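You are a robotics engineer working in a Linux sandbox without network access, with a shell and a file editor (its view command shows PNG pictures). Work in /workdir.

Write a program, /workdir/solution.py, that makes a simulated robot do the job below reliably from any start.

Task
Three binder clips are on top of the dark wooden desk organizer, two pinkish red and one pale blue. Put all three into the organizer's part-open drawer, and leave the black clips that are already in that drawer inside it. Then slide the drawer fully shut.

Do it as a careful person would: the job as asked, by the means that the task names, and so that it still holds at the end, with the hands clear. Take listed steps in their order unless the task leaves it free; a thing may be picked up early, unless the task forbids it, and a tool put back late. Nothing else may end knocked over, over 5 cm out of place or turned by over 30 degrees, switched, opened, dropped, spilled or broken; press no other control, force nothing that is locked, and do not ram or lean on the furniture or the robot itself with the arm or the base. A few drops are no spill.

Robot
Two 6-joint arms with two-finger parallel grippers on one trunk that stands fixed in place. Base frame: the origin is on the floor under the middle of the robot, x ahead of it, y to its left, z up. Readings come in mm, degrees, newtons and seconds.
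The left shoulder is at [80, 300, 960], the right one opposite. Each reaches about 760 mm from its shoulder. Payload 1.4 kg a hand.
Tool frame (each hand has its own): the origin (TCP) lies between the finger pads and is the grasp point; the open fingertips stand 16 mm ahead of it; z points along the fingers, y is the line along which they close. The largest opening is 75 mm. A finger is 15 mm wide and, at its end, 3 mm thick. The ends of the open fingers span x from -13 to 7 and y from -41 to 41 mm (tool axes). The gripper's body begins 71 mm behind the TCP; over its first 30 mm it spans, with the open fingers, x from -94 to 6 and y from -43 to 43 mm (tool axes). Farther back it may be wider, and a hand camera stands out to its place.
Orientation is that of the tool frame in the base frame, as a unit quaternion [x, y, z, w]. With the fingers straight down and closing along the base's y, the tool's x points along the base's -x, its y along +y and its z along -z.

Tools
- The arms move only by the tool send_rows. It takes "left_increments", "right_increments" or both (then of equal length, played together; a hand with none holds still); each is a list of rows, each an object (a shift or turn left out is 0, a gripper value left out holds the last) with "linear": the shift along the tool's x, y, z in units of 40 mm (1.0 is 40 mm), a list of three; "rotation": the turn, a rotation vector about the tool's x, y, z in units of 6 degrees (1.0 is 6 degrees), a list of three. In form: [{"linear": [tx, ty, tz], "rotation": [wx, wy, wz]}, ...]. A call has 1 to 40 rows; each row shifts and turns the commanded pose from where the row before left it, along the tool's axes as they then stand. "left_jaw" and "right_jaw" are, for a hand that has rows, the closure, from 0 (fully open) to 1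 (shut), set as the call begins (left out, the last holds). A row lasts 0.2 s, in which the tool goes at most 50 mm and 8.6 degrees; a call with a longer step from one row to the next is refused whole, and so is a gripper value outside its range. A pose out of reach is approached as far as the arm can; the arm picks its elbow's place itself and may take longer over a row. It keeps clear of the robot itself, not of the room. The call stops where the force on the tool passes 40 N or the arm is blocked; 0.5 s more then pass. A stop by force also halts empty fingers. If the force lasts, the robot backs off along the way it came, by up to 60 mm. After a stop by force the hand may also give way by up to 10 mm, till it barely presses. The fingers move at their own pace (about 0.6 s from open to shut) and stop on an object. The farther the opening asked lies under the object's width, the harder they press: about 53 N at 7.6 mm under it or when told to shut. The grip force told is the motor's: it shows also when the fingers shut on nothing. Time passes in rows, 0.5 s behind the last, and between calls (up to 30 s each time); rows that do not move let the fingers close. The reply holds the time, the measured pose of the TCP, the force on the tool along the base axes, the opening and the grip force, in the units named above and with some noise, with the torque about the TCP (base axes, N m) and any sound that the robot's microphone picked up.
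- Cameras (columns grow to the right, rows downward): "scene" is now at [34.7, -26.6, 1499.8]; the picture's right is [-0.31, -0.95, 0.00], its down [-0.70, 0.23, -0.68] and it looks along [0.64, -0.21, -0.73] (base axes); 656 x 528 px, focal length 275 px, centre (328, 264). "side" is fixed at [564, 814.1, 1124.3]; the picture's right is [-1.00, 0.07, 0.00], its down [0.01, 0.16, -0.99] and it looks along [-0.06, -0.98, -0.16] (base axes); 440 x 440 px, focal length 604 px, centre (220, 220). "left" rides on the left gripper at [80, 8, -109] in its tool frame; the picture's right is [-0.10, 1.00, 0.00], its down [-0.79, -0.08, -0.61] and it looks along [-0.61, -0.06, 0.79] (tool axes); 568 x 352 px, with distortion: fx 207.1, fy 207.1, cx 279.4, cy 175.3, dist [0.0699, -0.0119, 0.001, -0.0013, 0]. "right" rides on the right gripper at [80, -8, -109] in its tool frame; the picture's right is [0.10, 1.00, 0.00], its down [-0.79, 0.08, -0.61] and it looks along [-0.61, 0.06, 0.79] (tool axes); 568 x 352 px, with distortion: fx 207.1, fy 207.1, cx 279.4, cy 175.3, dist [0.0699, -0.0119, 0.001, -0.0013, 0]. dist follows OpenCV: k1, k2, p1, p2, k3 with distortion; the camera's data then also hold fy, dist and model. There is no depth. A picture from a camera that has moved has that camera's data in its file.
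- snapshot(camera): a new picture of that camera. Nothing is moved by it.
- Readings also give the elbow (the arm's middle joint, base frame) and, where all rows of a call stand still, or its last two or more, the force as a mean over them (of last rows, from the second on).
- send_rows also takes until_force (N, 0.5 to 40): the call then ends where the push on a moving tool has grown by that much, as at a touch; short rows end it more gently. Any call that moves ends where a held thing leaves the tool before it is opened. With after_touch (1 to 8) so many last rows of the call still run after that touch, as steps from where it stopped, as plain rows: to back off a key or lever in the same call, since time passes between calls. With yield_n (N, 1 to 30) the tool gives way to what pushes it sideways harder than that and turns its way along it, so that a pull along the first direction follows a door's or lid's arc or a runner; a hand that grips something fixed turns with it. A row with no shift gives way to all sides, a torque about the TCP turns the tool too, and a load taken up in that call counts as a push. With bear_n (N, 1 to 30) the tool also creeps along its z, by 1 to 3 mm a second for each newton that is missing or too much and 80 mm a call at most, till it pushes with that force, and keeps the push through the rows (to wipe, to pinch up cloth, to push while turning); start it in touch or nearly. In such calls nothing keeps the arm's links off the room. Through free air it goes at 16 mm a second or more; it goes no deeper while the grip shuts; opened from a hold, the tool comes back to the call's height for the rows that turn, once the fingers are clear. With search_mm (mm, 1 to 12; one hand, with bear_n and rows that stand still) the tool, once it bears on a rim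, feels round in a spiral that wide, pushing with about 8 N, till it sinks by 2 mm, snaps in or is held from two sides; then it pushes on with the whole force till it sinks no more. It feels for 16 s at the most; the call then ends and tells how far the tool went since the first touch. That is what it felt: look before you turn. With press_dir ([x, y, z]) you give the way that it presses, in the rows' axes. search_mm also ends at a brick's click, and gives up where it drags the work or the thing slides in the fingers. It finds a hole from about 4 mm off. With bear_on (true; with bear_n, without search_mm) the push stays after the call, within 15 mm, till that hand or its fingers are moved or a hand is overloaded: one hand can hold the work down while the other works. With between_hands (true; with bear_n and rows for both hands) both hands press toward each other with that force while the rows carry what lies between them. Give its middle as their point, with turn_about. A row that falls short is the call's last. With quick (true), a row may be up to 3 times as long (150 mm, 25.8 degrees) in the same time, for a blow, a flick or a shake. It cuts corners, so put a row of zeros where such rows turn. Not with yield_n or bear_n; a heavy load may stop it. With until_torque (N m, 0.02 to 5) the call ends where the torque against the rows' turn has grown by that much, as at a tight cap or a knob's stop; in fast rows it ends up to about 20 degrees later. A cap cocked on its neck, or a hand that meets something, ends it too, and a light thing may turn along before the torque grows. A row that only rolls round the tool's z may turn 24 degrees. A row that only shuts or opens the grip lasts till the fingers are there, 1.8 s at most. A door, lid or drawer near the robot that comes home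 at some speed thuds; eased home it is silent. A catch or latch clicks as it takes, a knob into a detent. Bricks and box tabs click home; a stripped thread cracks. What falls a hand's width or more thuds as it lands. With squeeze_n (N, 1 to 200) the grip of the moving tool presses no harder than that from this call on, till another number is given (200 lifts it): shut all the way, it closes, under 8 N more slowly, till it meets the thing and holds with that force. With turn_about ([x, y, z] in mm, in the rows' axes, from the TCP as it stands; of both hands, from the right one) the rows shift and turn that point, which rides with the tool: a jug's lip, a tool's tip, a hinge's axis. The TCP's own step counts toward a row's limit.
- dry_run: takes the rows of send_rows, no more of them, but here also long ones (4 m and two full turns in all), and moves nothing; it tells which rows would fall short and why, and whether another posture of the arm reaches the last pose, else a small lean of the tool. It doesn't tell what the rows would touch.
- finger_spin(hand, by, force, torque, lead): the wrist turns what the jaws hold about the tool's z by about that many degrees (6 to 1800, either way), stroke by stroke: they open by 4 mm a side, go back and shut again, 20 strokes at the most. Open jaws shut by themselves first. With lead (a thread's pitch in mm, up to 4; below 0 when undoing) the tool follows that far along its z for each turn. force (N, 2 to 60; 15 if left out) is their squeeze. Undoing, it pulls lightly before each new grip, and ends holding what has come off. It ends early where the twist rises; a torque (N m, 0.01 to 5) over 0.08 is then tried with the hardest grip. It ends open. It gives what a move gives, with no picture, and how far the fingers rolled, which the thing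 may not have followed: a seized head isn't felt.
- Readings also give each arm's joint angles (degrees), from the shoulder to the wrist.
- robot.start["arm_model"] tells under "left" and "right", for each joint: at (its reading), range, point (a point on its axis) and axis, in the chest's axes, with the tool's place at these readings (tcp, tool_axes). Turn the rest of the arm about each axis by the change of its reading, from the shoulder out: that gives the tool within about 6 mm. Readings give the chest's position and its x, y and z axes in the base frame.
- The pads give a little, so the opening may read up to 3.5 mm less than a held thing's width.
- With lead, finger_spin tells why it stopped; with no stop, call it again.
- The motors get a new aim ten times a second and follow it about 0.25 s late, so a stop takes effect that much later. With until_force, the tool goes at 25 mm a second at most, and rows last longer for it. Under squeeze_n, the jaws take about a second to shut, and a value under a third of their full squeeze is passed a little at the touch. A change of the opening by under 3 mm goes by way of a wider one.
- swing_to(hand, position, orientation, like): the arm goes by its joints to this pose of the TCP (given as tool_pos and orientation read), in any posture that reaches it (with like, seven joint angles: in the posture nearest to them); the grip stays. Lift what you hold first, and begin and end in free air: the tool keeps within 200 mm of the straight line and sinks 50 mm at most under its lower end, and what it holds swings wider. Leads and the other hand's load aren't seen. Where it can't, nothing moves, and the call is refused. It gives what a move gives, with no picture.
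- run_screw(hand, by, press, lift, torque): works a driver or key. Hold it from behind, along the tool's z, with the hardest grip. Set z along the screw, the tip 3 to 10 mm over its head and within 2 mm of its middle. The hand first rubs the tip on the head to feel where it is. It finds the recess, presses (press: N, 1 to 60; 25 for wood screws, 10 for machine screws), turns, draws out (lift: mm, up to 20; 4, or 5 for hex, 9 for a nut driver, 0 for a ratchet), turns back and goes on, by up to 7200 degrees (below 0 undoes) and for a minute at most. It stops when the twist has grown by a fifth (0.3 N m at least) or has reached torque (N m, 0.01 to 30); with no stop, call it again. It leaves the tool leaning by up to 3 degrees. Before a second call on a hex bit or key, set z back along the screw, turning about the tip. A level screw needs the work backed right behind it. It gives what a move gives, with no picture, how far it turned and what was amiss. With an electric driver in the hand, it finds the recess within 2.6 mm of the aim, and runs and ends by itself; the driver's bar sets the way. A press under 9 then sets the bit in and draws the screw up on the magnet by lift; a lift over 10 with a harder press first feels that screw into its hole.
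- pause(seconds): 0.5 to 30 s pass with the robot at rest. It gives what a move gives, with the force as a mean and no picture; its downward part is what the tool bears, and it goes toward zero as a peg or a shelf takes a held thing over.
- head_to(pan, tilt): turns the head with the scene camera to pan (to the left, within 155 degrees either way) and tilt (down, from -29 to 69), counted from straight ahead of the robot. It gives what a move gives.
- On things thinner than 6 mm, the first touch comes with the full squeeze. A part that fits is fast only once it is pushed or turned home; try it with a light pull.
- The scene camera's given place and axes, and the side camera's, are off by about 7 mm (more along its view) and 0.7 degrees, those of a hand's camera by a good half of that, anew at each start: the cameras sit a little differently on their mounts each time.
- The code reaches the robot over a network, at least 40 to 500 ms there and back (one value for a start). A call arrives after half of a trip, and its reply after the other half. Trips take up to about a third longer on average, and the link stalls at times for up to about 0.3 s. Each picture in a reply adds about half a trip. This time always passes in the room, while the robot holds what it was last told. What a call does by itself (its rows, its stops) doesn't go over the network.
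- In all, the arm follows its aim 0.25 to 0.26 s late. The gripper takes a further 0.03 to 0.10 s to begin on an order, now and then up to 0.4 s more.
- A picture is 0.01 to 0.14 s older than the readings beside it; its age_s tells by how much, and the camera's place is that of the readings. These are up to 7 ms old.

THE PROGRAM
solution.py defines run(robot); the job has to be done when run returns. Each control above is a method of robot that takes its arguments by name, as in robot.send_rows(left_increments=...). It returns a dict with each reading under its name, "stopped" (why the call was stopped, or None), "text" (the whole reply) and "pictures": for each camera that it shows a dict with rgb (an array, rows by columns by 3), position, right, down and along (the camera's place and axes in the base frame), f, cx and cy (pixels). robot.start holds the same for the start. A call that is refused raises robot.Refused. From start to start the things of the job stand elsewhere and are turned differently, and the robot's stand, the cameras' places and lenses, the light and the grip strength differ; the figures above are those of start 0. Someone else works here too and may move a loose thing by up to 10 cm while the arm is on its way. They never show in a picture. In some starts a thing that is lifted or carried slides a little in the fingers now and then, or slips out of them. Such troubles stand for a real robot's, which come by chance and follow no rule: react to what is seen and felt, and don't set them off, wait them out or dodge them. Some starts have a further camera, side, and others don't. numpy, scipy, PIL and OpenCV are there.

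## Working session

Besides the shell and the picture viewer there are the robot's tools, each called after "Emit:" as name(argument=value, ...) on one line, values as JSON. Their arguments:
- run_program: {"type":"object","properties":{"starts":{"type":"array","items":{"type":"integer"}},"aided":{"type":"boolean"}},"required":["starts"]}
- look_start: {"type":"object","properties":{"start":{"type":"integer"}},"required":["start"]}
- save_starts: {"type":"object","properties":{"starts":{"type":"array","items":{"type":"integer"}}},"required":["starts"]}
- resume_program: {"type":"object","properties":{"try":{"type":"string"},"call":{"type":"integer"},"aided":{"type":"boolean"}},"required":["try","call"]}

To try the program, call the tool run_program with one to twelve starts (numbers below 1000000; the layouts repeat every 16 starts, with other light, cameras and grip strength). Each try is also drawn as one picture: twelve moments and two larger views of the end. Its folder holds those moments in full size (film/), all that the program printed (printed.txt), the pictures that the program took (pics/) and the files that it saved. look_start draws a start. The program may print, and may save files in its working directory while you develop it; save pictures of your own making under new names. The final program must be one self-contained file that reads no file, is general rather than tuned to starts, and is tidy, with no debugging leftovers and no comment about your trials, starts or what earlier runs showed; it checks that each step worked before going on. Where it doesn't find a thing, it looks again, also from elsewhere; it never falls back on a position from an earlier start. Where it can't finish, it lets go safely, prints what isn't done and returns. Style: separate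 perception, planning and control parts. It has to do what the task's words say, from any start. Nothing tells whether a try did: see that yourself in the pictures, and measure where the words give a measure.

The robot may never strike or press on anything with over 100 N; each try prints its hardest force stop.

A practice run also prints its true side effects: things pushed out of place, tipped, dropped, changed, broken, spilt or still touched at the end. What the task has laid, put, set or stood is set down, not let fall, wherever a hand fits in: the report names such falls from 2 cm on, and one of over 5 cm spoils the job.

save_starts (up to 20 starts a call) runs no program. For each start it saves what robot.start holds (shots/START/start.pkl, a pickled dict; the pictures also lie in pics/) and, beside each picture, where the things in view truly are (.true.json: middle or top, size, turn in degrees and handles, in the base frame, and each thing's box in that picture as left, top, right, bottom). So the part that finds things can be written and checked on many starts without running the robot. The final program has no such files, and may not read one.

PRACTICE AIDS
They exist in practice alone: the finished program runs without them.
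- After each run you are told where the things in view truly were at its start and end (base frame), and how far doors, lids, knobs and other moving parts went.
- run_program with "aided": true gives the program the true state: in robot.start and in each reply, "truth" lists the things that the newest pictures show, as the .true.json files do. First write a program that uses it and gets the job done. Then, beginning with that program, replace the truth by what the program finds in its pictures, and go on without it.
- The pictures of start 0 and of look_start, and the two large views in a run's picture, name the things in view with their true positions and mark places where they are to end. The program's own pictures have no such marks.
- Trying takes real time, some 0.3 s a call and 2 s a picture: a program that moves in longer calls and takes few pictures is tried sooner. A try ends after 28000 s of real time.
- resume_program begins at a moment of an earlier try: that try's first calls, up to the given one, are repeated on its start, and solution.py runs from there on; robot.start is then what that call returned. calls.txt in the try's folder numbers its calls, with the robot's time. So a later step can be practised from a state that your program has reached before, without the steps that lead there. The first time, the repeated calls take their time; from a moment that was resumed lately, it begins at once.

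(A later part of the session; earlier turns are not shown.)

Emit:
run_program(starts=[252,253,254,255,257,258,259,260,261,262,263,264])

```text
start 252: the program ran to its end; ended at 342 s after 90 calls; force stops 0; side effects: none; picture: runs/020_start252/film.png
truly, at the start (base frame, mm): binder clip middle [578.0, 182.0, 858.0], turned -102.0 degrees; clip drawer top [568.0, -171.0, 766.0], turned -92.0 degrees; binder clip middle [615.0, 74.0, 858.0], turned 77.0 degrees; binder clip middle [608.0, 7.0, 858.0], turned -50.0 degrees; clip drawer middle [539.0, -170.0, 782.0], slid to 80.0 (shut 0.0, open 110.0); glasses case lid middle [607.0, -127.0, 870.0], turned to -0.0 degrees (shut 0.0, open 100.0); glasses case middle [607.0, -127.0, 850.0], turned -88.0 degrees; binder clip middle [563.0, -81.0, 784.0], turned -90.0 degrees; binder clip middle [560.0, -201.0, 784.0], turned -10.0 degrees; binder clip middle [582.0, -141.0, 784.0], turned -50.0 degrees; binder clip middle [579.0, -261.0, 784.0], turned 30.0 degrees
truly, at the end (base frame, mm): binder clip middle [618.0, -73.0, 784.0], turned -97.0 degrees; clip drawer top [648.0, -173.0, 766.0], turned -92.0 degrees; binder clip middle [627.0, -122.0, 784.0], turned 82.0 degrees; binder clip middle [609.0, -264.0, 784.0], turned -91.0 degrees; clip drawer middle [619.0, -172.0, 782.0], slid to 0.0 (shut 0.0, open 110.0); staple remover middle [641.0, -457.0, 800.0], turned -160.0 degrees; glasses case lid middle [607.0, -127.0, 870.0], turned to -0.0 degrees (shut 0.0, open 100.0)
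truly, parts that move: clip drawer slides from 0 (shut) to 110 (open) mm: 80 at the start, -0 to 80 on the way, 0 at the end; glasses case lid turns from 0 (shut) to 100 (open) degrees: -0 at the start, -0 to -0 on the way, -0 at the end; stamp drawer slides from 0 (shut) to 110 (open) mm: 0 at the start, 0 to 0 on the way, 0 at the end; writing board slides from 0 (shut) to 300 (open) mm: 0 at the start, 0 to 0 on the way, 0 at the end
Done: the three clips are in the drawer and it is shut.

start 253: the program ran to its end; ended at 492 s after 114 calls; force stops 0; side effects: none; picture: runs/020_start253/film.png
truly, at the start (base frame, mm): binder clip middle [692.0, 118.0, 858.0], turned -163.0 degrees; clip drawer top [568.0, -171.0, 766.0], turned -92.0 degrees; binder clip middle [591.0, 107.0, 858.0], turned -147.0 degrees; binder clip middle [665.0, 56.0, 858.0], turned 2.0 degrees; clip drawer middle [539.0, -170.0, 782.0], slid to 80.0 (shut 0.0, open 110.0); glasses case lid middle [607.0, -127.0, 870.0], turned to -0.0 degrees (shut 0.0, open 100.0); glasses case middle [607.0, -127.0, 850.0], turned -88.0 degrees; binder clip middle [560.0, -201.0, 784.0], turned -10.0 degrees; binder clip middle [563.0, -81.0, 784.0], turned -90.0 degrees; binder clip middle [582.0, -141.0, 784.0], turned -50.0 degrees; binder clip middle [579.0, -261.0, 784.0], turned 30.0 degrees; stamp drawer middle [627.0, 128.0, 782.0], slid to 0.0 (shut 0.0, open 110.0)
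truly, at the end (base frame, mm): binder clip middle [618.0, -123.0, 784.0], turned 170.0 degrees; clip drawer top [648.0, -173.0, 766.0], turned -92.0 degrees; binder clip middle [610.0, -263.0, 784.0], turned 177.0 degrees; binder clip middle [626.0, -167.0, 784.0], turned -6.0 degrees; clip drawer middle [619.0, -172.0, 782.0], slid to 0.0 (shut 0.0, open 110.0); staple remover middle [641.0, -457.0, 800.0], turned -160.0 degrees; glasses case lid middle [607.0, -127.0, 870.0], turned to -0.0 degrees (shut 0.0, open 100.0)
truly, parts that move: clip drawer slides from 0 (shut) to 110 (open) mm: 80 at the start, -0 to 80.4 on the way, 0 at the end; glasses case lid turns from 0 (shut) to 100 (open) degrees: -0 at the start, -0 to -0 on the way, -0 at the end; stamp drawer slides from 0 (shut) to 110 (open) mm: 0 at the start, 0 to 0 on the way, 0 at the end; writing board slides from 0 (shut) to 300 (open) mm: 0 at the start, 0 to 0 on the way, 0 at the end
Trying again: a clip is not where it was seen.
Done: the three clips are in the drawer and it is shut.

start 254: the program ran to its end; ended at 366 s after 92 calls; force stops 0; side effects: none; picture: runs/020_start254/film.png
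truly, at the start (base frame, mm): binder clip middle [659.0, 269.0, 858.0], turned 80.0 degrees; clip drawer top [618.0, -121.0, 766.0], turned -92.0 degrees; binder clip middle [635.0, 180.0, 858.0], turned -107.0 degrees; binder clip middle [651.0, 70.0, 858.0], turned -2.0 degrees; clip drawer middle [589.0, -120.0, 782.0], slid to 80.0 (shut 0.0, open 110.0); binder clip middle [629.0, -211.0, 784.0], turned 30.0 degrees; binder clip middle [610.0, -151.0, 784.0], turned -10.0 degrees; staple remover middle [691.0, -407.0, 800.0], turned -160.0 degrees; binder clip middle [632.0, -91.0, 784.0], turned -50.0 degrees; glasses case lid middle [657.0, -77.0, 870.0], turned to -0.0 degrees (shut 0.0, open 100.0); composition book middle [715.0, -375.0, 770.0], turned -91.0 degrees; glasses case middle [657.0, -77.0, 850.0], turned -88.0 degrees; spiral notebook middle [710.0, -392.0, 756.0], turned -88.0 degrees; binder clip middle [613.0, -31.0, 784.0], turned -90.0 degrees; pen middle [781.0, -358.0, 849.0], turned -107.0 degrees; pencil middle [786.0, -325.0, 853.0], turned -83.0 degrees
truly, at the end (base frame, mm): binder clip middle [655.0, -23.0, 784.0], turned 91.0 degrees; clip drawer top [698.0, -123.0, 766.0], turned -91.0 degrees; binder clip middle [674.0, -69.0, 784.0], turned -114.0 degrees; binder clip middle [669.0, -195.0, 784.0], turned -5.0 degrees; clip drawer middle [669.0, -122.0, 782.0], slid to 0.0 (shut 0.0, open 110.0)
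truly, parts that move: clip drawer slides from 0 (shut) to 110 (open) mm: 80 at the start, -0 to 80 on the way, 0 at the end; glasses case lid turns from 0 (shut) to 100 (open) degrees: -0 at the start, -0 to -0 on the way, -0 at the end; stamp drawer slides from 0 (shut) to 110 (open) mm: 0 at the start, 0 to 0 on the way, 0 at the end; writing board slides from 0 (shut) to 300 (open) mm: 0 at the start, 0 to 0 on the way, 0 at the end; berry box wall-side flap turns from -88 (shut) to 175 (open) degrees: 22 at the start, 22 to 22 on the way, 22 at the end
Trying again: a clip is not where it was seen.
Done: the three clips are in the drawer and it is shut.

start 255: the program ran to its end; ended at 388 s after 96 calls; force stops 0; side effects: none; picture: runs/020_start255/film.png
truly, at the start (base frame, mm): binder clip middle [716.0, 254.0, 858.0], turned 35.0 degrees; clip drawer top [568.0, -121.0, 766.0], turned -92.0 degrees; binder clip middle [590.0, 62.0, 858.0], turned 99.0 degrees; binder clip middle [687.0, 159.0, 858.0], turned 109.0 degrees; clip drawer middle [539.0, -120.0, 782.0], slid to 80.0 (shut 0.0, open 110.0); binder clip middle [579.0, -211.0, 784.0], turned 30.0 degrees; binder clip middle [560.0, -151.0, 784.0], turned -10.0 degrees; staple remover middle [641.0, -407.0, 800.0], turned -160.0 degrees; binder clip middle [582.0, -91.0, 784.0], turned -50.0 degrees; composition book middle [665.0, -375.0, 770.0], turned -91.0 degrees; glasses case lid middle [607.0, -77.0, 870.0], turned to -0.0 degrees (shut 0.0, open 100.0); spiral notebook middle [660.0, -392.0, 756.0], turned -88.0 degrees; glasses case middle [607.0, -77.0, 850.0], turned -88.0 degrees; binder clip middle [563.0, -31.0, 784.0], turned -90.0 degrees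; pen middle [731.0, -358.0, 849.0], turned -107.0 degrees; pencil cup middle [735.0, -342.0, 829.0], turned -90.0 degrees
truly, at the end (base frame, mm): binder clip middle [607.0, -25.0, 784.0], turned 80.0 degrees; binder clip middle [607.0, -218.0, 784.0], turned 73.0 degrees; binder clip middle [621.0, -80.0, 784.0], turned 84.0 degrees; clip drawer middle [619.0, -122.0, 782.0], slid to 0.0 (shut 0.0, open 110.0); staple remover middle [641.0, -407.0, 800.0], turned -160.0 degrees
truly, parts that move: clip drawer slides from 0 (shut) to 110 (open) mm: 80 at the start, -0 to 80 on the way, 0 at the end; glasses case lid turns from 0 (shut) to 100 (open) degrees: -0 at the start, -0 to -0 on the way, -0 at the end; stamp drawer slides from 0 (shut) to 110 (open) mm: 0 at the start, 0 to 0 on the way, 0 at the end; writing board slides from 0 (shut) to 300 (open) mm: 0 at the start, 0 to 0 on the way, 0 at the end; berry box wall-side flap turns from -88 (shut) to 175 (open) degrees: 22 at the start, 22 to 22 on the way, 22 at the end; berry box rear flap turns from -88 (shut) to 175 (open) degrees: -0 at the start, -0 to -0 on the way, -0 at the end
Trying again: a clip is not where it was seen.
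Done: the three clips are in the drawer and it is shut.

start 257: the program ran to its end; ended at 428 s after 105 calls; force stops 0; side effects: none; picture: runs/020_start257/film.png
truly, at the start (base frame, mm): binder clip middle [665.0, 184.0, 858.0], turned -140.0 degrees; clip drawer top [568.0, -221.0, 766.0], turned -92.0 degrees; binder clip middle [638.0, -48.0, 858.0], turned -140.0 degrees; binder clip middle [585.0, 52.0, 858.0], turned 166.0 degrees; clip drawer middle [539.0, -220.0, 782.0], slid to 80.0 (shut 0.0, open 110.0); glasses case lid middle [607.0, -177.0, 870.0], turned to -0.0 degrees (shut 0.0, open 100.0); glasses case middle [607.0, -177.0, 850.0], turned -88.0 degrees; binder clip middle [560.0, -251.0, 784.0], turned -10.0 degrees; binder clip middle [563.0, -131.0, 784.0], turned -90.0 degrees; binder clip middle [582.0, -191.0, 784.0], turned -50.0 degrees; binder clip middle [579.0, -311.0, 784.0], turned 30.0 degrees
truly, at the end (base frame, mm): binder clip middle [616.0, -209.0, 784.0], turned 180.0 degrees; binder clip middle [613.0, -166.0, 784.0], turned 179.0 degrees; binder clip middle [604.0, -321.0, 784.0], turned 85.0 degrees; clip drawer middle [619.0, -222.0, 782.0], slid to 0.0 (shut 0.0, open 110.0); glasses case lid middle [607.0, -177.0, 870.0], turned to -0.0 degrees (shut 0.0, open 100.0); glasses case middle [607.0, -177.0, 850.0], turned -88.0 degrees; staple remover middle [641.0, -507.0, 800.0], turned -160.0 degrees
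truly, parts that move: clip drawer slides from 0 (shut) to 110 (open) mm: 80 at the start, -0 to 80 on the way, 0 at the end; glasses case lid turns from 0 (shut) to 100 (open) degrees: -0 at the start, -0 to -0 on the way, -0 at the end; stamp drawer slides from 0 (shut) to 110 (open) mm: 0 at the start, 0 to 0 on the way, 0 at the end; berry box wall-side flap turns from -88 (shut) to 175 (open) degrees: 22 at the start, 22 to 22 on the way, 22 at the end; berry box rear flap turns from -88 (shut) to 175 (open) degrees: -0 at the start, -0 to -0 on the way, -0 at the end; writing board slides from 0 (shut) to 300 (open) mm: 0 at the start, 0 to 0 on the way, 0 at the end
Done: the three clips are in the drawer and it is shut.

start 258: the program ran to its end; ended at 456 s after 114 calls; force stops 0; side effects: none; picture: runs/020_start258/film.png
truly, at the start (base frame, mm): binder clip middle [698.0, 284.0, 858.0], turned -138.0 degrees; clip drawer top [568.0, -121.0, 766.0], turned -92.0 degrees; binder clip middle [618.0, 220.0, 858.0], turned 175.0 degrees; binder clip middle [681.0, 151.0, 858.0], turned 37.0 degrees; clip drawer middle [539.0, -120.0, 782.0], slid to 80.0 (shut 0.0, open 110.0); binder clip middle [579.0, -211.0, 784.0], turned 30.0 degrees; binder clip middle [560.0, -151.0, 784.0], turned -10.0 degrees; staple remover middle [641.0, -407.0, 800.0], turned -160.0 degrees; binder clip middle [582.0, -91.0, 784.0], turned -50.0 degrees; composition book middle [665.0, -375.0, 770.0], turned -91.0 degrees; spiral notebook middle [660.0, -392.0, 756.0], turned -88.0 degrees; glasses case lid middle [607.0, -77.0, 870.0], turned to -0.0 degrees (shut 0.0, open 100.0); glasses case middle [607.0, -77.0, 850.0], turned -88.0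 degrees; binder clip middle [563.0, -31.0, 784.0], turned -90.0 degrees; pen middle [731.0, -358.0, 849.0], turned -107.0 degrees; pencil middle [736.0, -325.0, 853.0], turned -83.0 degrees
truly, at the end (base frame, mm): binder clip middle [601.0, -22.0, 784.0], turned -96.0 degrees; binder clip middle [620.0, -67.0, 784.0], turned 177.0 degrees; binder clip middle [616.0, -109.0, 784.0], turned 85.0 degrees; clip drawer middle [619.0, -122.0, 782.0], slid to 0.0 (shut 0.0, open 110.0); staple remover middle [641.0, -407.0, 800.0], turned -160.0 degrees
truly, parts that move: clip drawer slides from 0 (shut) to 110 (open) mm: 80 at the start, -0 to 80 on the way, 0 at the end; glasses case lid turns from 0 (shut) to 100 (open) degrees: -0 at the start, -0 to -0 on the way, -0 at the end; stamp drawer slides from 0 (shut) to 110 (open) mm: 0 at the start, 0 to 0 on the way, 0 at the end; berry box wall-side flap turns from -88 (shut) to 175 (open) degrees: 22 at the start, 22 to 22 on the way, 22 at the end; writing board slides from 0 (shut) to 300 (open) mm: 0 at the start, 0 to 0 on the way, 0 at the end; berry box rear flap turns from -88 (shut) to 175 (open) degrees: -0 at the start, -0 to -0 on the way, -0 at the end
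Trying again: the drawer doesn't go fully shut.
Done: the three clips are in the drawer and it is shut.

start 259: the program ran to its end; ended at 356 s after 93 calls; force stops 0; side effects: none; picture: runs/020_start259/film.png
truly, at the start (base frame, mm): binder clip middle [713.0, 90.0, 858.0], turned -141.0 degrees; clip drawer top [568.0, -171.0, 766.0], turned -92.0 degrees; binder clip middle [633.0, 17.0, 858.0], turned 9.0 degrees; binder clip middle [640.0, 85.0, 858.0], turned -166.0 degrees; clip drawer middle [539.0, -170.0, 782.0], slid to 80.0 (shut 0.0, open 110.0); glasses case lid middle [607.0, -127.0, 870.0], turned to -0.0 degrees (shut 0.0, open 100.0); binder clip middle [563.0, -81.0, 784.0], turned -90.0 degrees; glasses case middle [607.0, -127.0, 850.0], turned -88.0 degrees; binder clip middle [560.0, -201.0, 784.0], turned -10.0 degrees; binder clip middle [582.0, -141.0, 784.0], turned -50.0 degrees; stamp drawer middle [627.0, 128.0, 782.0], slid to 0.0 (shut 0.0, open 110.0); binder clip middle [579.0, -261.0, 784.0], turned 30.0 degrees
truly, at the end (base frame, mm): binder clip middle [611.0, -72.0, 784.0], turned -134.0 degrees; clip drawer top [648.0, -173.0, 766.0], turned -92.0 degrees; binder clip middle [611.0, -156.0, 784.0], turned -4.0 degrees; binder clip middle [603.0, -237.0, 784.0], turned 179.0 degrees; clip drawer middle [619.0, -172.0, 782.0], slid to 0.0 (shut 0.0, open 110.0); staple remover middle [641.0, -457.0, 800.0], turned -160.0 degrees; glasses case lid middle [607.0, -127.0, 870.0], turned to -0.0 degrees (shut 0.0, open 100.0)
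truly, parts that move: clip drawer slides from 0 (shut) to 110 (open) mm: 80 at the start, -0 to 80 on the way, 0 at the end; glasses case lid turns from 0 (shut) to 100 (open) degrees: -0 at the start, -0 to -0 on the way, -0 at the end; stamp drawer slides from 0 (shut) to 110 (open) mm: 0 at the start, 0 to 0 on the way, 0 at the end; writing board slides from 0 (shut) to 300 (open) mm: 0 at the start, 0 to 0 on the way, 0 at the end
Done: the three clips are in the drawer and it is shut.

start 260: the program ran to its end; ended at 400 s after 115 calls; force stops 0; side effects: none; picture: runs/020_start260/film.png
truly, at the start (base frame, mm): binder clip middle [629.0, 80.0, 858.0], turned -54.0 degrees; clip drawer top [618.0, -171.0, 766.0], turned -92.0 degrees; binder clip middle [745.0, 218.0, 858.0], turned -149.0 degrees; binder clip middle [702.0, 64.0, 858.0], turned -104.0 degrees; clip drawer middle [589.0, -170.0, 782.0], slid to 80.0 (shut 0.0, open 110.0); glasses case lid middle [657.0, -127.0, 870.0], turned to -0.0 degrees (shut 0.0, open 100.0)
truly, at the end (base frame, mm): binder clip middle [658.0, -271.0, 784.0], turned -96.0 degrees; binder clip middle [667.0, -157.0, 784.0], turned 176.0 degrees; binder clip middle [655.0, -67.0, 784.0], turned -93.0 degrees; clip drawer middle [669.0, -172.0, 782.0], slid to 0.0 (shut 0.0, open 110.0)
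truly, parts that move: clip drawer slides from 0 (shut) to 110 (open) mm: 80 at the start, -0 to 80.9 on the way, 0 at the end; glasses case lid turns from 0 (shut) to 100 (open) degrees: -0 at the start, -0 to -0 on the way, -0 at the end; stamp drawer slides from 0 (shut) to 110 (open) mm: 0 at the start, 0 to 0 on the way, 0 at the end; writing board slides from 0 (shut) to 300 (open) mm: 0 at the start, 0 to 0 on the way, 0 at the end; berry box wall-side flap turns from -88 (shut) to 175 (open) degrees: 22 at the start, 22 to 22 on the way, 22 at the end
Done: the three clips are in the drawer and it is shut.

start 261: the program ran to its end; ended at 476 s after 122 calls; force stops 0; side effects: none; picture: runs/020_start261/film.png
truly, at the start (base frame, mm): binder clip middle [668.0, 134.0, 858.0], turned -175.0 degrees; clip drawer top [568.0, -221.0, 766.0], turned -92.0 degrees; binder clip middle [583.0, 33.0, 858.0], turned -96.0 degrees; binder clip middle [723.0, 84.0, 858.0], turned 144.0 degrees; clip drawer middle [539.0, -220.0, 782.0], slid to 80.0 (shut 0.0, open 110.0); glasses case lid middle [607.0, -177.0, 870.0], turned to -0.0 degrees (shut 0.0, open 100.0); glasses case middle [607.0, -177.0, 850.0], turned -88.0 degrees; binder clip middle [563.0, -131.0, 784.0], turned -90.0 degrees; binder clip middle [560.0, -251.0, 784.0], turned -10.0 degrees; binder clip middle [582.0, -191.0, 784.0], turned -50.0 degrees; binder clip middle [579.0, -311.0, 784.0], turned 30.0 degrees; desk organizer middle [655.0, -73.0, 798.0], turned -92.0 degrees
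truly, at the end (base frame, mm): binder clip middle [603.0, -312.0, 784.0], turned 88.0 degrees; binder clip middle [619.0, -209.0, 784.0], turned -89.0 degrees; binder clip middle [610.0, -166.0, 784.0], turned -178.0 degrees; clip drawer middle [619.0, -222.0, 782.0], slid to 0.0 (shut 0.0, open 110.0); glasses case lid middle [607.0, -177.0, 870.0], turned to -0.0 degrees (shut 0.0, open 100.0); glasses case middle [607.0, -177.0, 850.0], turned -88.0 degrees; staple remover middle [641.0, -507.0, 800.0], turned -160.0 degrees
truly, parts that move: clip drawer slides from 0 (shut) to 110 (open) mm: 80 at the start, -0 to 80 on the way, 0 at the end; glasses case lid turns from 0 (shut) to 100 (open) degrees: -0 at the start, -0 to -0 on the way, -0 at the end; stamp drawer slides from 0 (shut) to 110 (open) mm: 0 at the start, 0 to 0 on the way, 0 at the end; berry box wall-side flap turns from -88 (shut) to 175 (open) degrees: 22 at the start, 22 to 22 on the way, 22 at the end; writing board slides from 0 (shut) to 300 (open) mm: 0 at the start, 0 to 0 on the way, 0 at the end
Done: the three clips are in the drawer and it is shut.

start 262: the program ran to its end; ended at 404 s after 104 calls; force stops 0; side effects: none; picture: runs/020_start262/film.png
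truly, at the start (base frame, mm): binder clip middle [657.0, 305.0, 858.0], turned -172.0 degrees; clip drawer top [568.0, -121.0, 766.0], turned -92.0 degrees; binder clip middle [614.0, 51.0, 858.0], turned 155.0 degrees; binder clip middle [708.0, 123.0, 858.0], turned 175.0 degrees; clip drawer middle [539.0, -120.0, 782.0], slid to 80.0 (shut 0.0, open 110.0); binder clip middle [579.0, -211.0, 784.0], turned 30.0 degrees; binder clip middle [560.0, -151.0, 784.0], turned -10.0 degrees; staple remover middle [641.0, -407.0, 800.0], turned -160.0 degrees; binder clip middle [582.0, -91.0, 784.0], turned -50.0 degrees; composition book middle [665.0, -375.0, 770.0], turned -91.0 degrees; glasses case lid middle [607.0, -77.0, 870.0], turned to -0.0 degrees (shut 0.0, open 100.0); spiral notebook middle [660.0, -392.0, 756.0], turned -88.0 degrees; glasses case middle [607.0, -77.0, 850.0], turned -88.0 degrees; binder clip middle [563.0, -31.0, 784.0], turned -90.0 degrees; pen middle [731.0, -358.0, 849.0], turned -107.0 degrees; pencil middle [736.0, -325.0, 853.0], turned -83.0 degrees
truly, at the end (base frame, mm): binder clip middle [631.0, -113.0, 784.0], turned 164.0 degrees; binder clip middle [620.0, -74.0, 784.0], turned 173.0 degrees; binder clip middle [613.0, -213.0, 784.0], turned 91.0 degrees; clip drawer middle [619.0, -122.0, 782.0], slid to 0.0 (shut 0.0, open 110.0); staple remover middle [641.0, -407.0, 800.0], turned -160.0 degrees
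truly, parts that move: clip drawer slides from 0 (shut) to 110 (open) mm: 80 at the start, -0 to 80 on the way, 0 at the end; glasses case lid turns from 0 (shut) to 100 (open) degrees: -0 at the start, -0 to -0 on the way, -0 at the end; stamp drawer slides from 0 (shut) to 110 (open) mm: 0 at the start, 0 to 0 on the way, 0 at the end; writing board slides from 0 (shut) to 300 (open) mm: 0 at the start, 0 to 0 on the way, 0 at the end; berry box wall-side flap turns from -88 (shut) to 175 (open) degrees: 22 at the start, 22 to 22 on the way, 22 at the end
Done: the three clips are in the drawer and it is shut.

start 263: the program ran to its end; ended at 432 s after 110 calls; force stops 0; side effects: none; picture: runs/020_start263/film.png
truly, at the start (base frame, mm): binder clip middle [693.0, 62.0, 858.0], turned 107.0 degrees; clip drawer top [568.0, -221.0, 766.0], turned -92.0 degrees; binder clip middle [582.0, 160.0, 858.0], turned 108.0 degrees; binder clip middle [612.0, 19.0, 858.0], turned -155.0 degrees; clip drawer middle [539.0, -220.0, 782.0], slid to 80.0 (shut 0.0, open 110.0); glasses case lid middle [607.0, -177.0, 870.0], turned to -0.0 degrees (shut 0.0, open 100.0); binder clip middle [563.0, -131.0, 784.0], turned -90.0 degrees; glasses case middle [607.0, -177.0, 850.0], turned -88.0 degrees; binder clip middle [560.0, -251.0, 784.0], turned -10.0 degrees; binder clip middle [582.0, -191.0, 784.0], turned -50.0 degrees
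truly, at the end (base frame, mm): binder clip middle [612.0, -165.0, 784.0], turned 2.0 degrees; binder clip middle [604.0, -319.0, 784.0], turned 91.0 degrees; binder clip middle [614.0, -208.0, 784.0], turned -180.0 degrees; clip drawer middle [619.0, -222.0, 782.0], slid to 0.0 (shut 0.0, open 110.0); glasses case lid middle [607.0, -177.0, 870.0], turned to -0.0 degrees (shut 0.0, open 100.0); glasses case middle [607.0, -177.0, 850.0], turned -88.0 degrees; staple remover middle [641.0, -507.0, 800.0], turned -160.0 degrees
truly, parts that move: clip drawer slides from 0 (shut) to 110 (open) mm: 80 at the start, -0 to 80 on the way, 0 at the end; glasses case lid turns from 0 (shut) to 100 (open) degrees: -0 at the start, -0 to -0 on the way, -0 at the end; stamp drawer slides from 0 (shut) to 110 (open) mm: 0 at the start, 0 to 0 on the way, 0 at the end; writing board slides from 0 (shut) to 300 (open) mm: 0 at the start, 0 to 0 on the way, 0 at the end
Done: the three clips are in the drawer and it is shut.

start 264: the program ran to its end; ended at 353 s after 85 calls; force stops 0; side effects: none; picture: runs/020_start264/film.png
truly, at the start (base frame, mm): binder clip middle [626.0, 115.0, 858.0], turned 26.0 degrees; clip drawer top [568.0, -221.0, 766.0], turned -92.0 degrees; binder clip middle [667.0, 21.0, 858.0], turned -74.0 degrees; binder clip middle [585.0, 34.0, 858.0], turned -85.0 degrees; clip drawer middle [539.0, -220.0, 782.0], slid to 80.0 (shut 0.0, open 110.0); glasses case lid middle [607.0, -177.0, 870.0], turned to -0.0 degrees (shut 0.0, open 100.0); binder clip middle [563.0, -131.0, 784.0], turned -90.0 degrees; glasses case middle [607.0, -177.0, 850.0], turned -88.0 degrees; binder clip middle [560.0, -251.0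, 784.0], turned -10.0 degrees; binder clip middle [582.0, -191.0, 784.0], turned -50.0 degrees
truly, at the end (base frame, mm): binder clip middle [617.0, -208.0, 784.0], turned -1.0 degrees; binder clip middle [613.0, -170.0, 784.0], turned -109.0 degrees; binder clip middle [603.0, -312.0, 784.0], turned -88.0 degrees; clip drawer middle [619.0, -222.0, 782.0], slid to 0.0 (shut 0.0, open 110.0); glasses case lid middle [607.0, -177.0, 870.0], turned to -0.0 degrees (shut 0.0, open 100.0); glasses case middle [607.0, -177.0, 850.0], turned -88.0 degrees; staple remover middle [641.0, -507.0, 800.0], turned -160.0 degrees
truly, parts that move: clip drawer slides from 0 (shut) to 110 (open) mm: 80 at the start, -0 to 80 on the way, 0 at the end; glasses case lid turns from 0 (shut) to 100 (open) degrees: -0 at the start, -0 to -0 on the way, -0 at the end; stamp drawer slides from 0 (shut) to 110 (open) mm: 0 at the start, 0 to 0 on the way, 0 at the end; writing board slides from 0 (shut) to 300 (open) mm: 0 at the start, 0 to 0 on the way, 0 at the end
Done: the three clips are in the drawer and it is shut.
```

View /workdir/runs/020_start258/film.png

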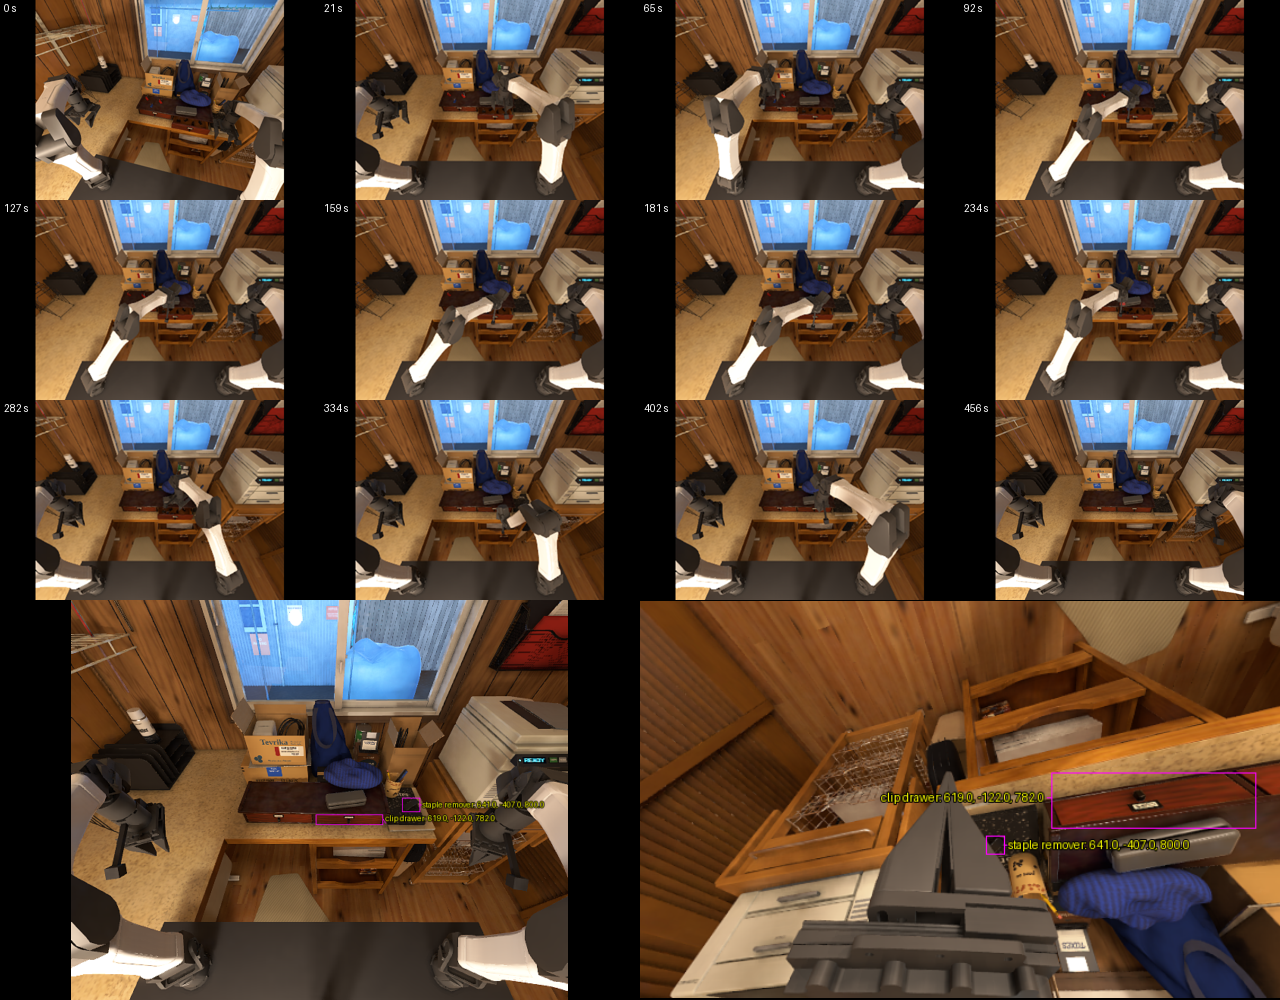

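```bash
cd /workdir; ls runs/020_start258 runs/020_start258/pics | head -80; tail -45 runs/020_start258/calls.txt | cut -c1-330
```

```text
runs/020_start258:
calls.txt
film
film.png
pics
printed.txt
solution.py

runs/020_start258/pics:
000_left.json
000_left.png
000_right.json
000_right.png
000_scene.json
000_scene.png
000_side.json
000_side.png
007_scene.json
007_scene.png
010_right.json
010_right.png
013_right.json
013_right.png
017_left.json
017_left.png
022_left.json
022_left.png
025_left.json
025_left.png
032_left.json
032_left.png
035_left.json
035_left.png
041_left.json
041_left.png
047_left.json
047_left.png
049_left.json
049_left.png
056_left.json
056_left.png
059_left.json
059_left.png
065_left.json
065_left.png
070_left.json
070_left.png
073_left.json
073_left.png
079_left.json
079_left.png
081_left.json
081_left.png
087_left.json
087_left.png
091_right.json
091_right.png
094_right.json
094_right.png
099_right.json
099_right.png
101_right.json
101_right.png
107_right.json
107_right.png
109_right.json
109_right.png
117_right.json
117_right.png
119_right.json
119_right.png
127_right.json
127_right.png
131_right.json
131_right.png
135_right.json
135_right.png
142_right.json
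142_right.png
70 270.6 s snapshot
71 282.2 s send_rows
72 282.4 s snapshot
73 290.1 s send_rows
74 291.9 s send_rows
75 297.3 s send_rows
76 297.4 s snapshot
77 307.1 s send_rows
78 307.2 s snapshot
79 317.1 s send_rows
80 321.8 s send_rows
81 323.2 s send_rows
82 327.7 s send_rows
83 327.8 s snapshot
84 333.9 s send_rows
85 334.0 s snapshot
86 344.1 s send_rows
87 352.7 s send_rows
88 357.4 s send_rows
89 358.8 s send_rows
90 363.4 s send_rows
91 363.5 s snapshot
92 369.3 s send_rows
93 369.4 s snapshot
94 379.5 s send_rows
95 388.1 s send_rows
96 396.3 s send_rows
97 397.8 s send_rows
98 402.2 s send_rows
99 402.3 s snapshot
100 405.1 s send_rows
101 406.8 s send_rows
102 409.2 s send_rows
103 409.4 s snapshot
104 411.5 s send_rows
105 413.2 s send_rows
106 418.2 s send_rows
107 418.4 s snapshot
108 428.2 s send_rows
109 436.9 s send_rows
110 444.3 s send_rows
111 445.7 s send_rows
112 450.1 s send_rows
113 450.2 s snapshot
114 456.1 s send_rows
```

```bash
cd /workdir; python3 - <<'E'
import cv2, numpy as np
ims=[cv2.imread(f'runs/020_start258/pics/{n}_right.png') for n in ('107','117','127','142')]
ims=[cv2.resize(i,None,fx=1.4,fy=1.4,interpolation=cv2.INTER_CUBIC) for i in ims]
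cv2.imwrite('v/a.png',np.vstack([np.hstack(ims[:2]),np.hstack(ims[2:])]))
E
cat dev/replay.py | head -60; cat src/d_sight.py
```

```text
import sys; sys.path.insert(0,'/workdir/dev')
from lib import *
class FakeArm:
    def __init__(s,st,side): s.robot=s;s.start=st;s.side=side
def setup(run,side):
    L=spy(run);st=L[0][2];V=[v for v in views(run)];mine=[(k,v) for k,v in enumerate(V) if v.info['side']==side]
    sc=vscene(mine[0][1]);sc.opening=80;sc.opening_doubt=1;h=Hand(FakeArm(st,side),sc);h.in_camera=mine[0][1].inc
    return h,mine
def locator(h,v):
    read=h.scene.organizer.inverse()@v.stated@h.stated;h.calibration.move_to(read)
    return Locator(v,read,h.calibration,h.in_camera,h.scene),read


# ======================================================================================
# Perception: where a hand truly is
# ======================================================================================

def find_fingers(views, stated):
    """The tool's pose in its camera's frame, from pictures of the open fingers."""
    fingers = finger_solids(OPEN_GAP, 3)
    marks = outline_marks(views[0], fingers, {"hand": stated}, 2.5)
    marks = marks[marks.points[:, 2] > FINGER[2, 0]]
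    shifts = grid(steps(-10, 10, 1), steps(-10, 10, 1), steps(-18, 18, 1.5))
    pixels = views[0].project(stated(marks.points) + shifts[:, None])
    score = 0
    for view in views:
        tint = view.blurred(1.0)
        change = view.nearest(tint, pixels + 1.5 * marks.normals) - view.nearest(tint, pixels - 1.5 * marks.normals)
        score = score + np.tanh(np.linalg.norm(change, axis=-1) / 30).mean(1)
    twist = np.r_[shifts[score.argmax()], 0, 0, 0]
    prior = np.diag(1 / np.array([4, 4, 6, 0.4, 0.4, 0.4]) ** 2)
    offsets = steps(-2, 2, 0.25)
    for _ in range(3):
        marks.pixels = views[0].project(stated.nudged(twist)(marks.points))
        strength = sum(np.sqrt(np.linalg.norm(edge_strengths(view, marks, offsets), axis=2)) for view in views)
        misses = offsets[strength.argmax(1)]
        slopes = np.array([((views[0].project(stated.nudged(twist + nudge)(marks.points)) - marks.pixels)
                            * marks.normals).sum(1) for nudge in 0.01 * np.eye(6)]).T / 0.01
        weights = (np.abs(misses) < 2) / (1 + misses ** 2)
        twist += np.linalg.solve(slopes.T @ (slopes * weights[:, None]) + prior,
                                 slopes.T @ (weights * misses) - prior @ twist)
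    return stated.nudged(twist)


class Calibration:
    """How an arm's true pose differs from its readings, as a Kalman filter over its pictures.

    The state holds offsets of the six joints, a twist of the arm's root, a twist of the tool,
    and a passing twist for play in the joints, which fades as the arm moves on."""

    SPREAD = np.array([1.0, 2, 2.5, 4, 4, 4, 14, 14, 16, 1, 1, 1, 6, 6, 6, 0.5, 0.5, 0.5,
                       1.5, 3, 2, 0.3, 0.25, 0.3])
    FADING = 70.0

    def __init__(self, linkage):
        self.linkage = linkage
        self.state = np.zeros(len(self.SPREAD))
        self.cov = np.diag(self.SPREAD ** 2)
        self.anchor = None

    def kept(self, read):
        """The share of each number of the state that holds at the pose."""
        shares = np.ones((*read.p.shape[:-1], len(self.state)))
        if self.anchor is not None:
            way = self.anchor.twist_to(read) * [1, 1, 1, 3, 3, 3]
            shares[..., -6:] = np.exp(-np.linalg.norm(way, axis=-1, keepdims=True) / self.FADING)
        return shares

    def effects(self, read):
        """The twist of the tool for each number of the state."""
        _, _, points, axes = self.linkage.solve(read)
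        own, place = np.swapaxes(read.R, -1, -2), read.p[..., None, :]
        rad, none, each = np.pi / 180, 0 * own, 0 * own + np.eye(3)
        return np.swapaxes(np.block([[rad * np.cross(axes, place - points), axes],
                                     [each, none], [rad * np.cross(each, place), each],
                                     [own, none], [none, own], [each, none], [none, each]]), -1, -2)

    def true(self, read):
        return read.nudged((self.effects(read) @ (self.kept(read) * self.state)[..., None])[..., 0])

    def reading(self, true, rounds=4):
        """What the arm reads when it truly is at the pose."""
        read = true
        for _ in range(rounds):
            read = read.nudged(self.true(read).twist_to(true))
        return read

    def move_to(self, read):
        shares = self.kept(read) * np.r_[np.ones(len(self.state) - 6), np.full(6, 0.9)]
        self.state = shares * self.state
        self.cov = np.outer(shares, shares) * self.cov + np.diag((1 - shares ** 2) * self.SPREAD ** 2)
        self.anchor = read


class Locator:
    """Fits the organizer to a hand camera's picture. A fit's numbers are the calibration's state
    and the drawer's opening."""

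    PARTS = ("body", "drawer", "face")

    def __init__(self, view, read, calibration, in_camera, scene):
        self.view, self.read, self.calibration, self.in_camera = view, read, calibration, in_camera
        self.solids = ORGANIZER + scene.screens()
        self.effects = calibration.effects(read)
        self.cov = np.diag(np.r_[0 * calibration.state, scene.opening_doubt ** 2])
        self.cov[:-1, :-1] = calibration.cov

    def place(self, x):
        return organizer_parts(self.in_camera @ self.read.nudged(self.effects @ x[:-1]).inverse(), x[-1])

    def refine(self, x, reaches):
        mean = np.r_[self.calibration.state, x[-1]]
        return fit_outline(self.view, self.solids, self.place, mean, self.cov, x, reaches, only=self.PARTS)

    def merit(self, fit):
        """The evidence for the fit, less what speaks against such a change of the calibration."""
        change = fit.x[:-1] - self.calibration.state
        evidence = 0.3 * (fit.matched.sum() - 0.5 * len(fit.marks))
        return evidence - 0.5 * change @ np.linalg.solve(self.calibration.cov, change)

    def hunt(self, x, moves, blur, count):
        """The numbers for those of the moves (camera's frame) that best bring the model from x onto edges."""
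        view, poses = self.view, self.place(x)
        marks = outline_marks(view, self.solids, poses, only=self.PARTS)
        marks = replace(marks, points=marks.carried(poses))
        marks = marks[(np.abs(marks.pixels - view.centre) < view.size / 2 + 30).all(1)]
        spread = self.calibration.cov @ self.effects.T
        gain = spread @ np.linalg.inv(self.effects @ spread)
        for k in best_placements(view, marks, moves.R, moves.p, blur, count) if len(marks) else []:
            tool = (moves[k] @ poses["body"]).inverse() @ self.in_camera
            yield x + np.r_[gain @ (self.read.twist_to(tool) - self.effects @ x[:-1]), 0]

    def fit(self, opening, lost):
        """The best fit near what the calibration gives; if that is lost, the camera's turn is searched too."""
        x = np.r_[self.calibration.state, opening]
        fits = [self.refine(x, (6, 4, 2.5, 2))]
        if lost:
            turns = turn(grid(steps(-11, 11, 1), steps(-11, 11, 1), steps(-10.5, 10.5, 1.5)))
            fits += [self.refine(start, (9, 7, 6, 4, 3, 2, 2))
                     for start in self.hunt(x, Pose(0 * turns[:, 0], turns), 2.0, 5)]
        x = max(fits, key=self.merit).x
        body = self.place(x)["body"]
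        shifts = Pose().nudged(grid(steps(-6, 6, 3), steps(-18, 18, 2), steps(-6, 6, 3), [0], [0], (-1.5, 0, 1.5)))
        fits += [self.refine(np.r_[start[:-1], opening], (3, 2.5, 2, 2))
                 for start in self.hunt(x, body @ shifts @ body.inverse(), 1.2, 3)]
        return self.with_drawer_found(max(fits, key=self.merit))

    def with_drawer_found(self, fit):
        """The fit, or a better one with another opening if the drawer's face isn't where it was taken to be."""
        if fit.count("face") < 15 or fit.support("face") > 0.5:
            return fit
        self.cov[-1, -1] = 4 ** 2
        other = self.refine(np.r_[fit.x[:-1], find_opening(self.view, self.place(fit.x)["body"])], (6, 4, 2.5, 2))
        return other if other.count("face") > 25 and min(other.support("face"), other.support()) > 0.6 else fit
```

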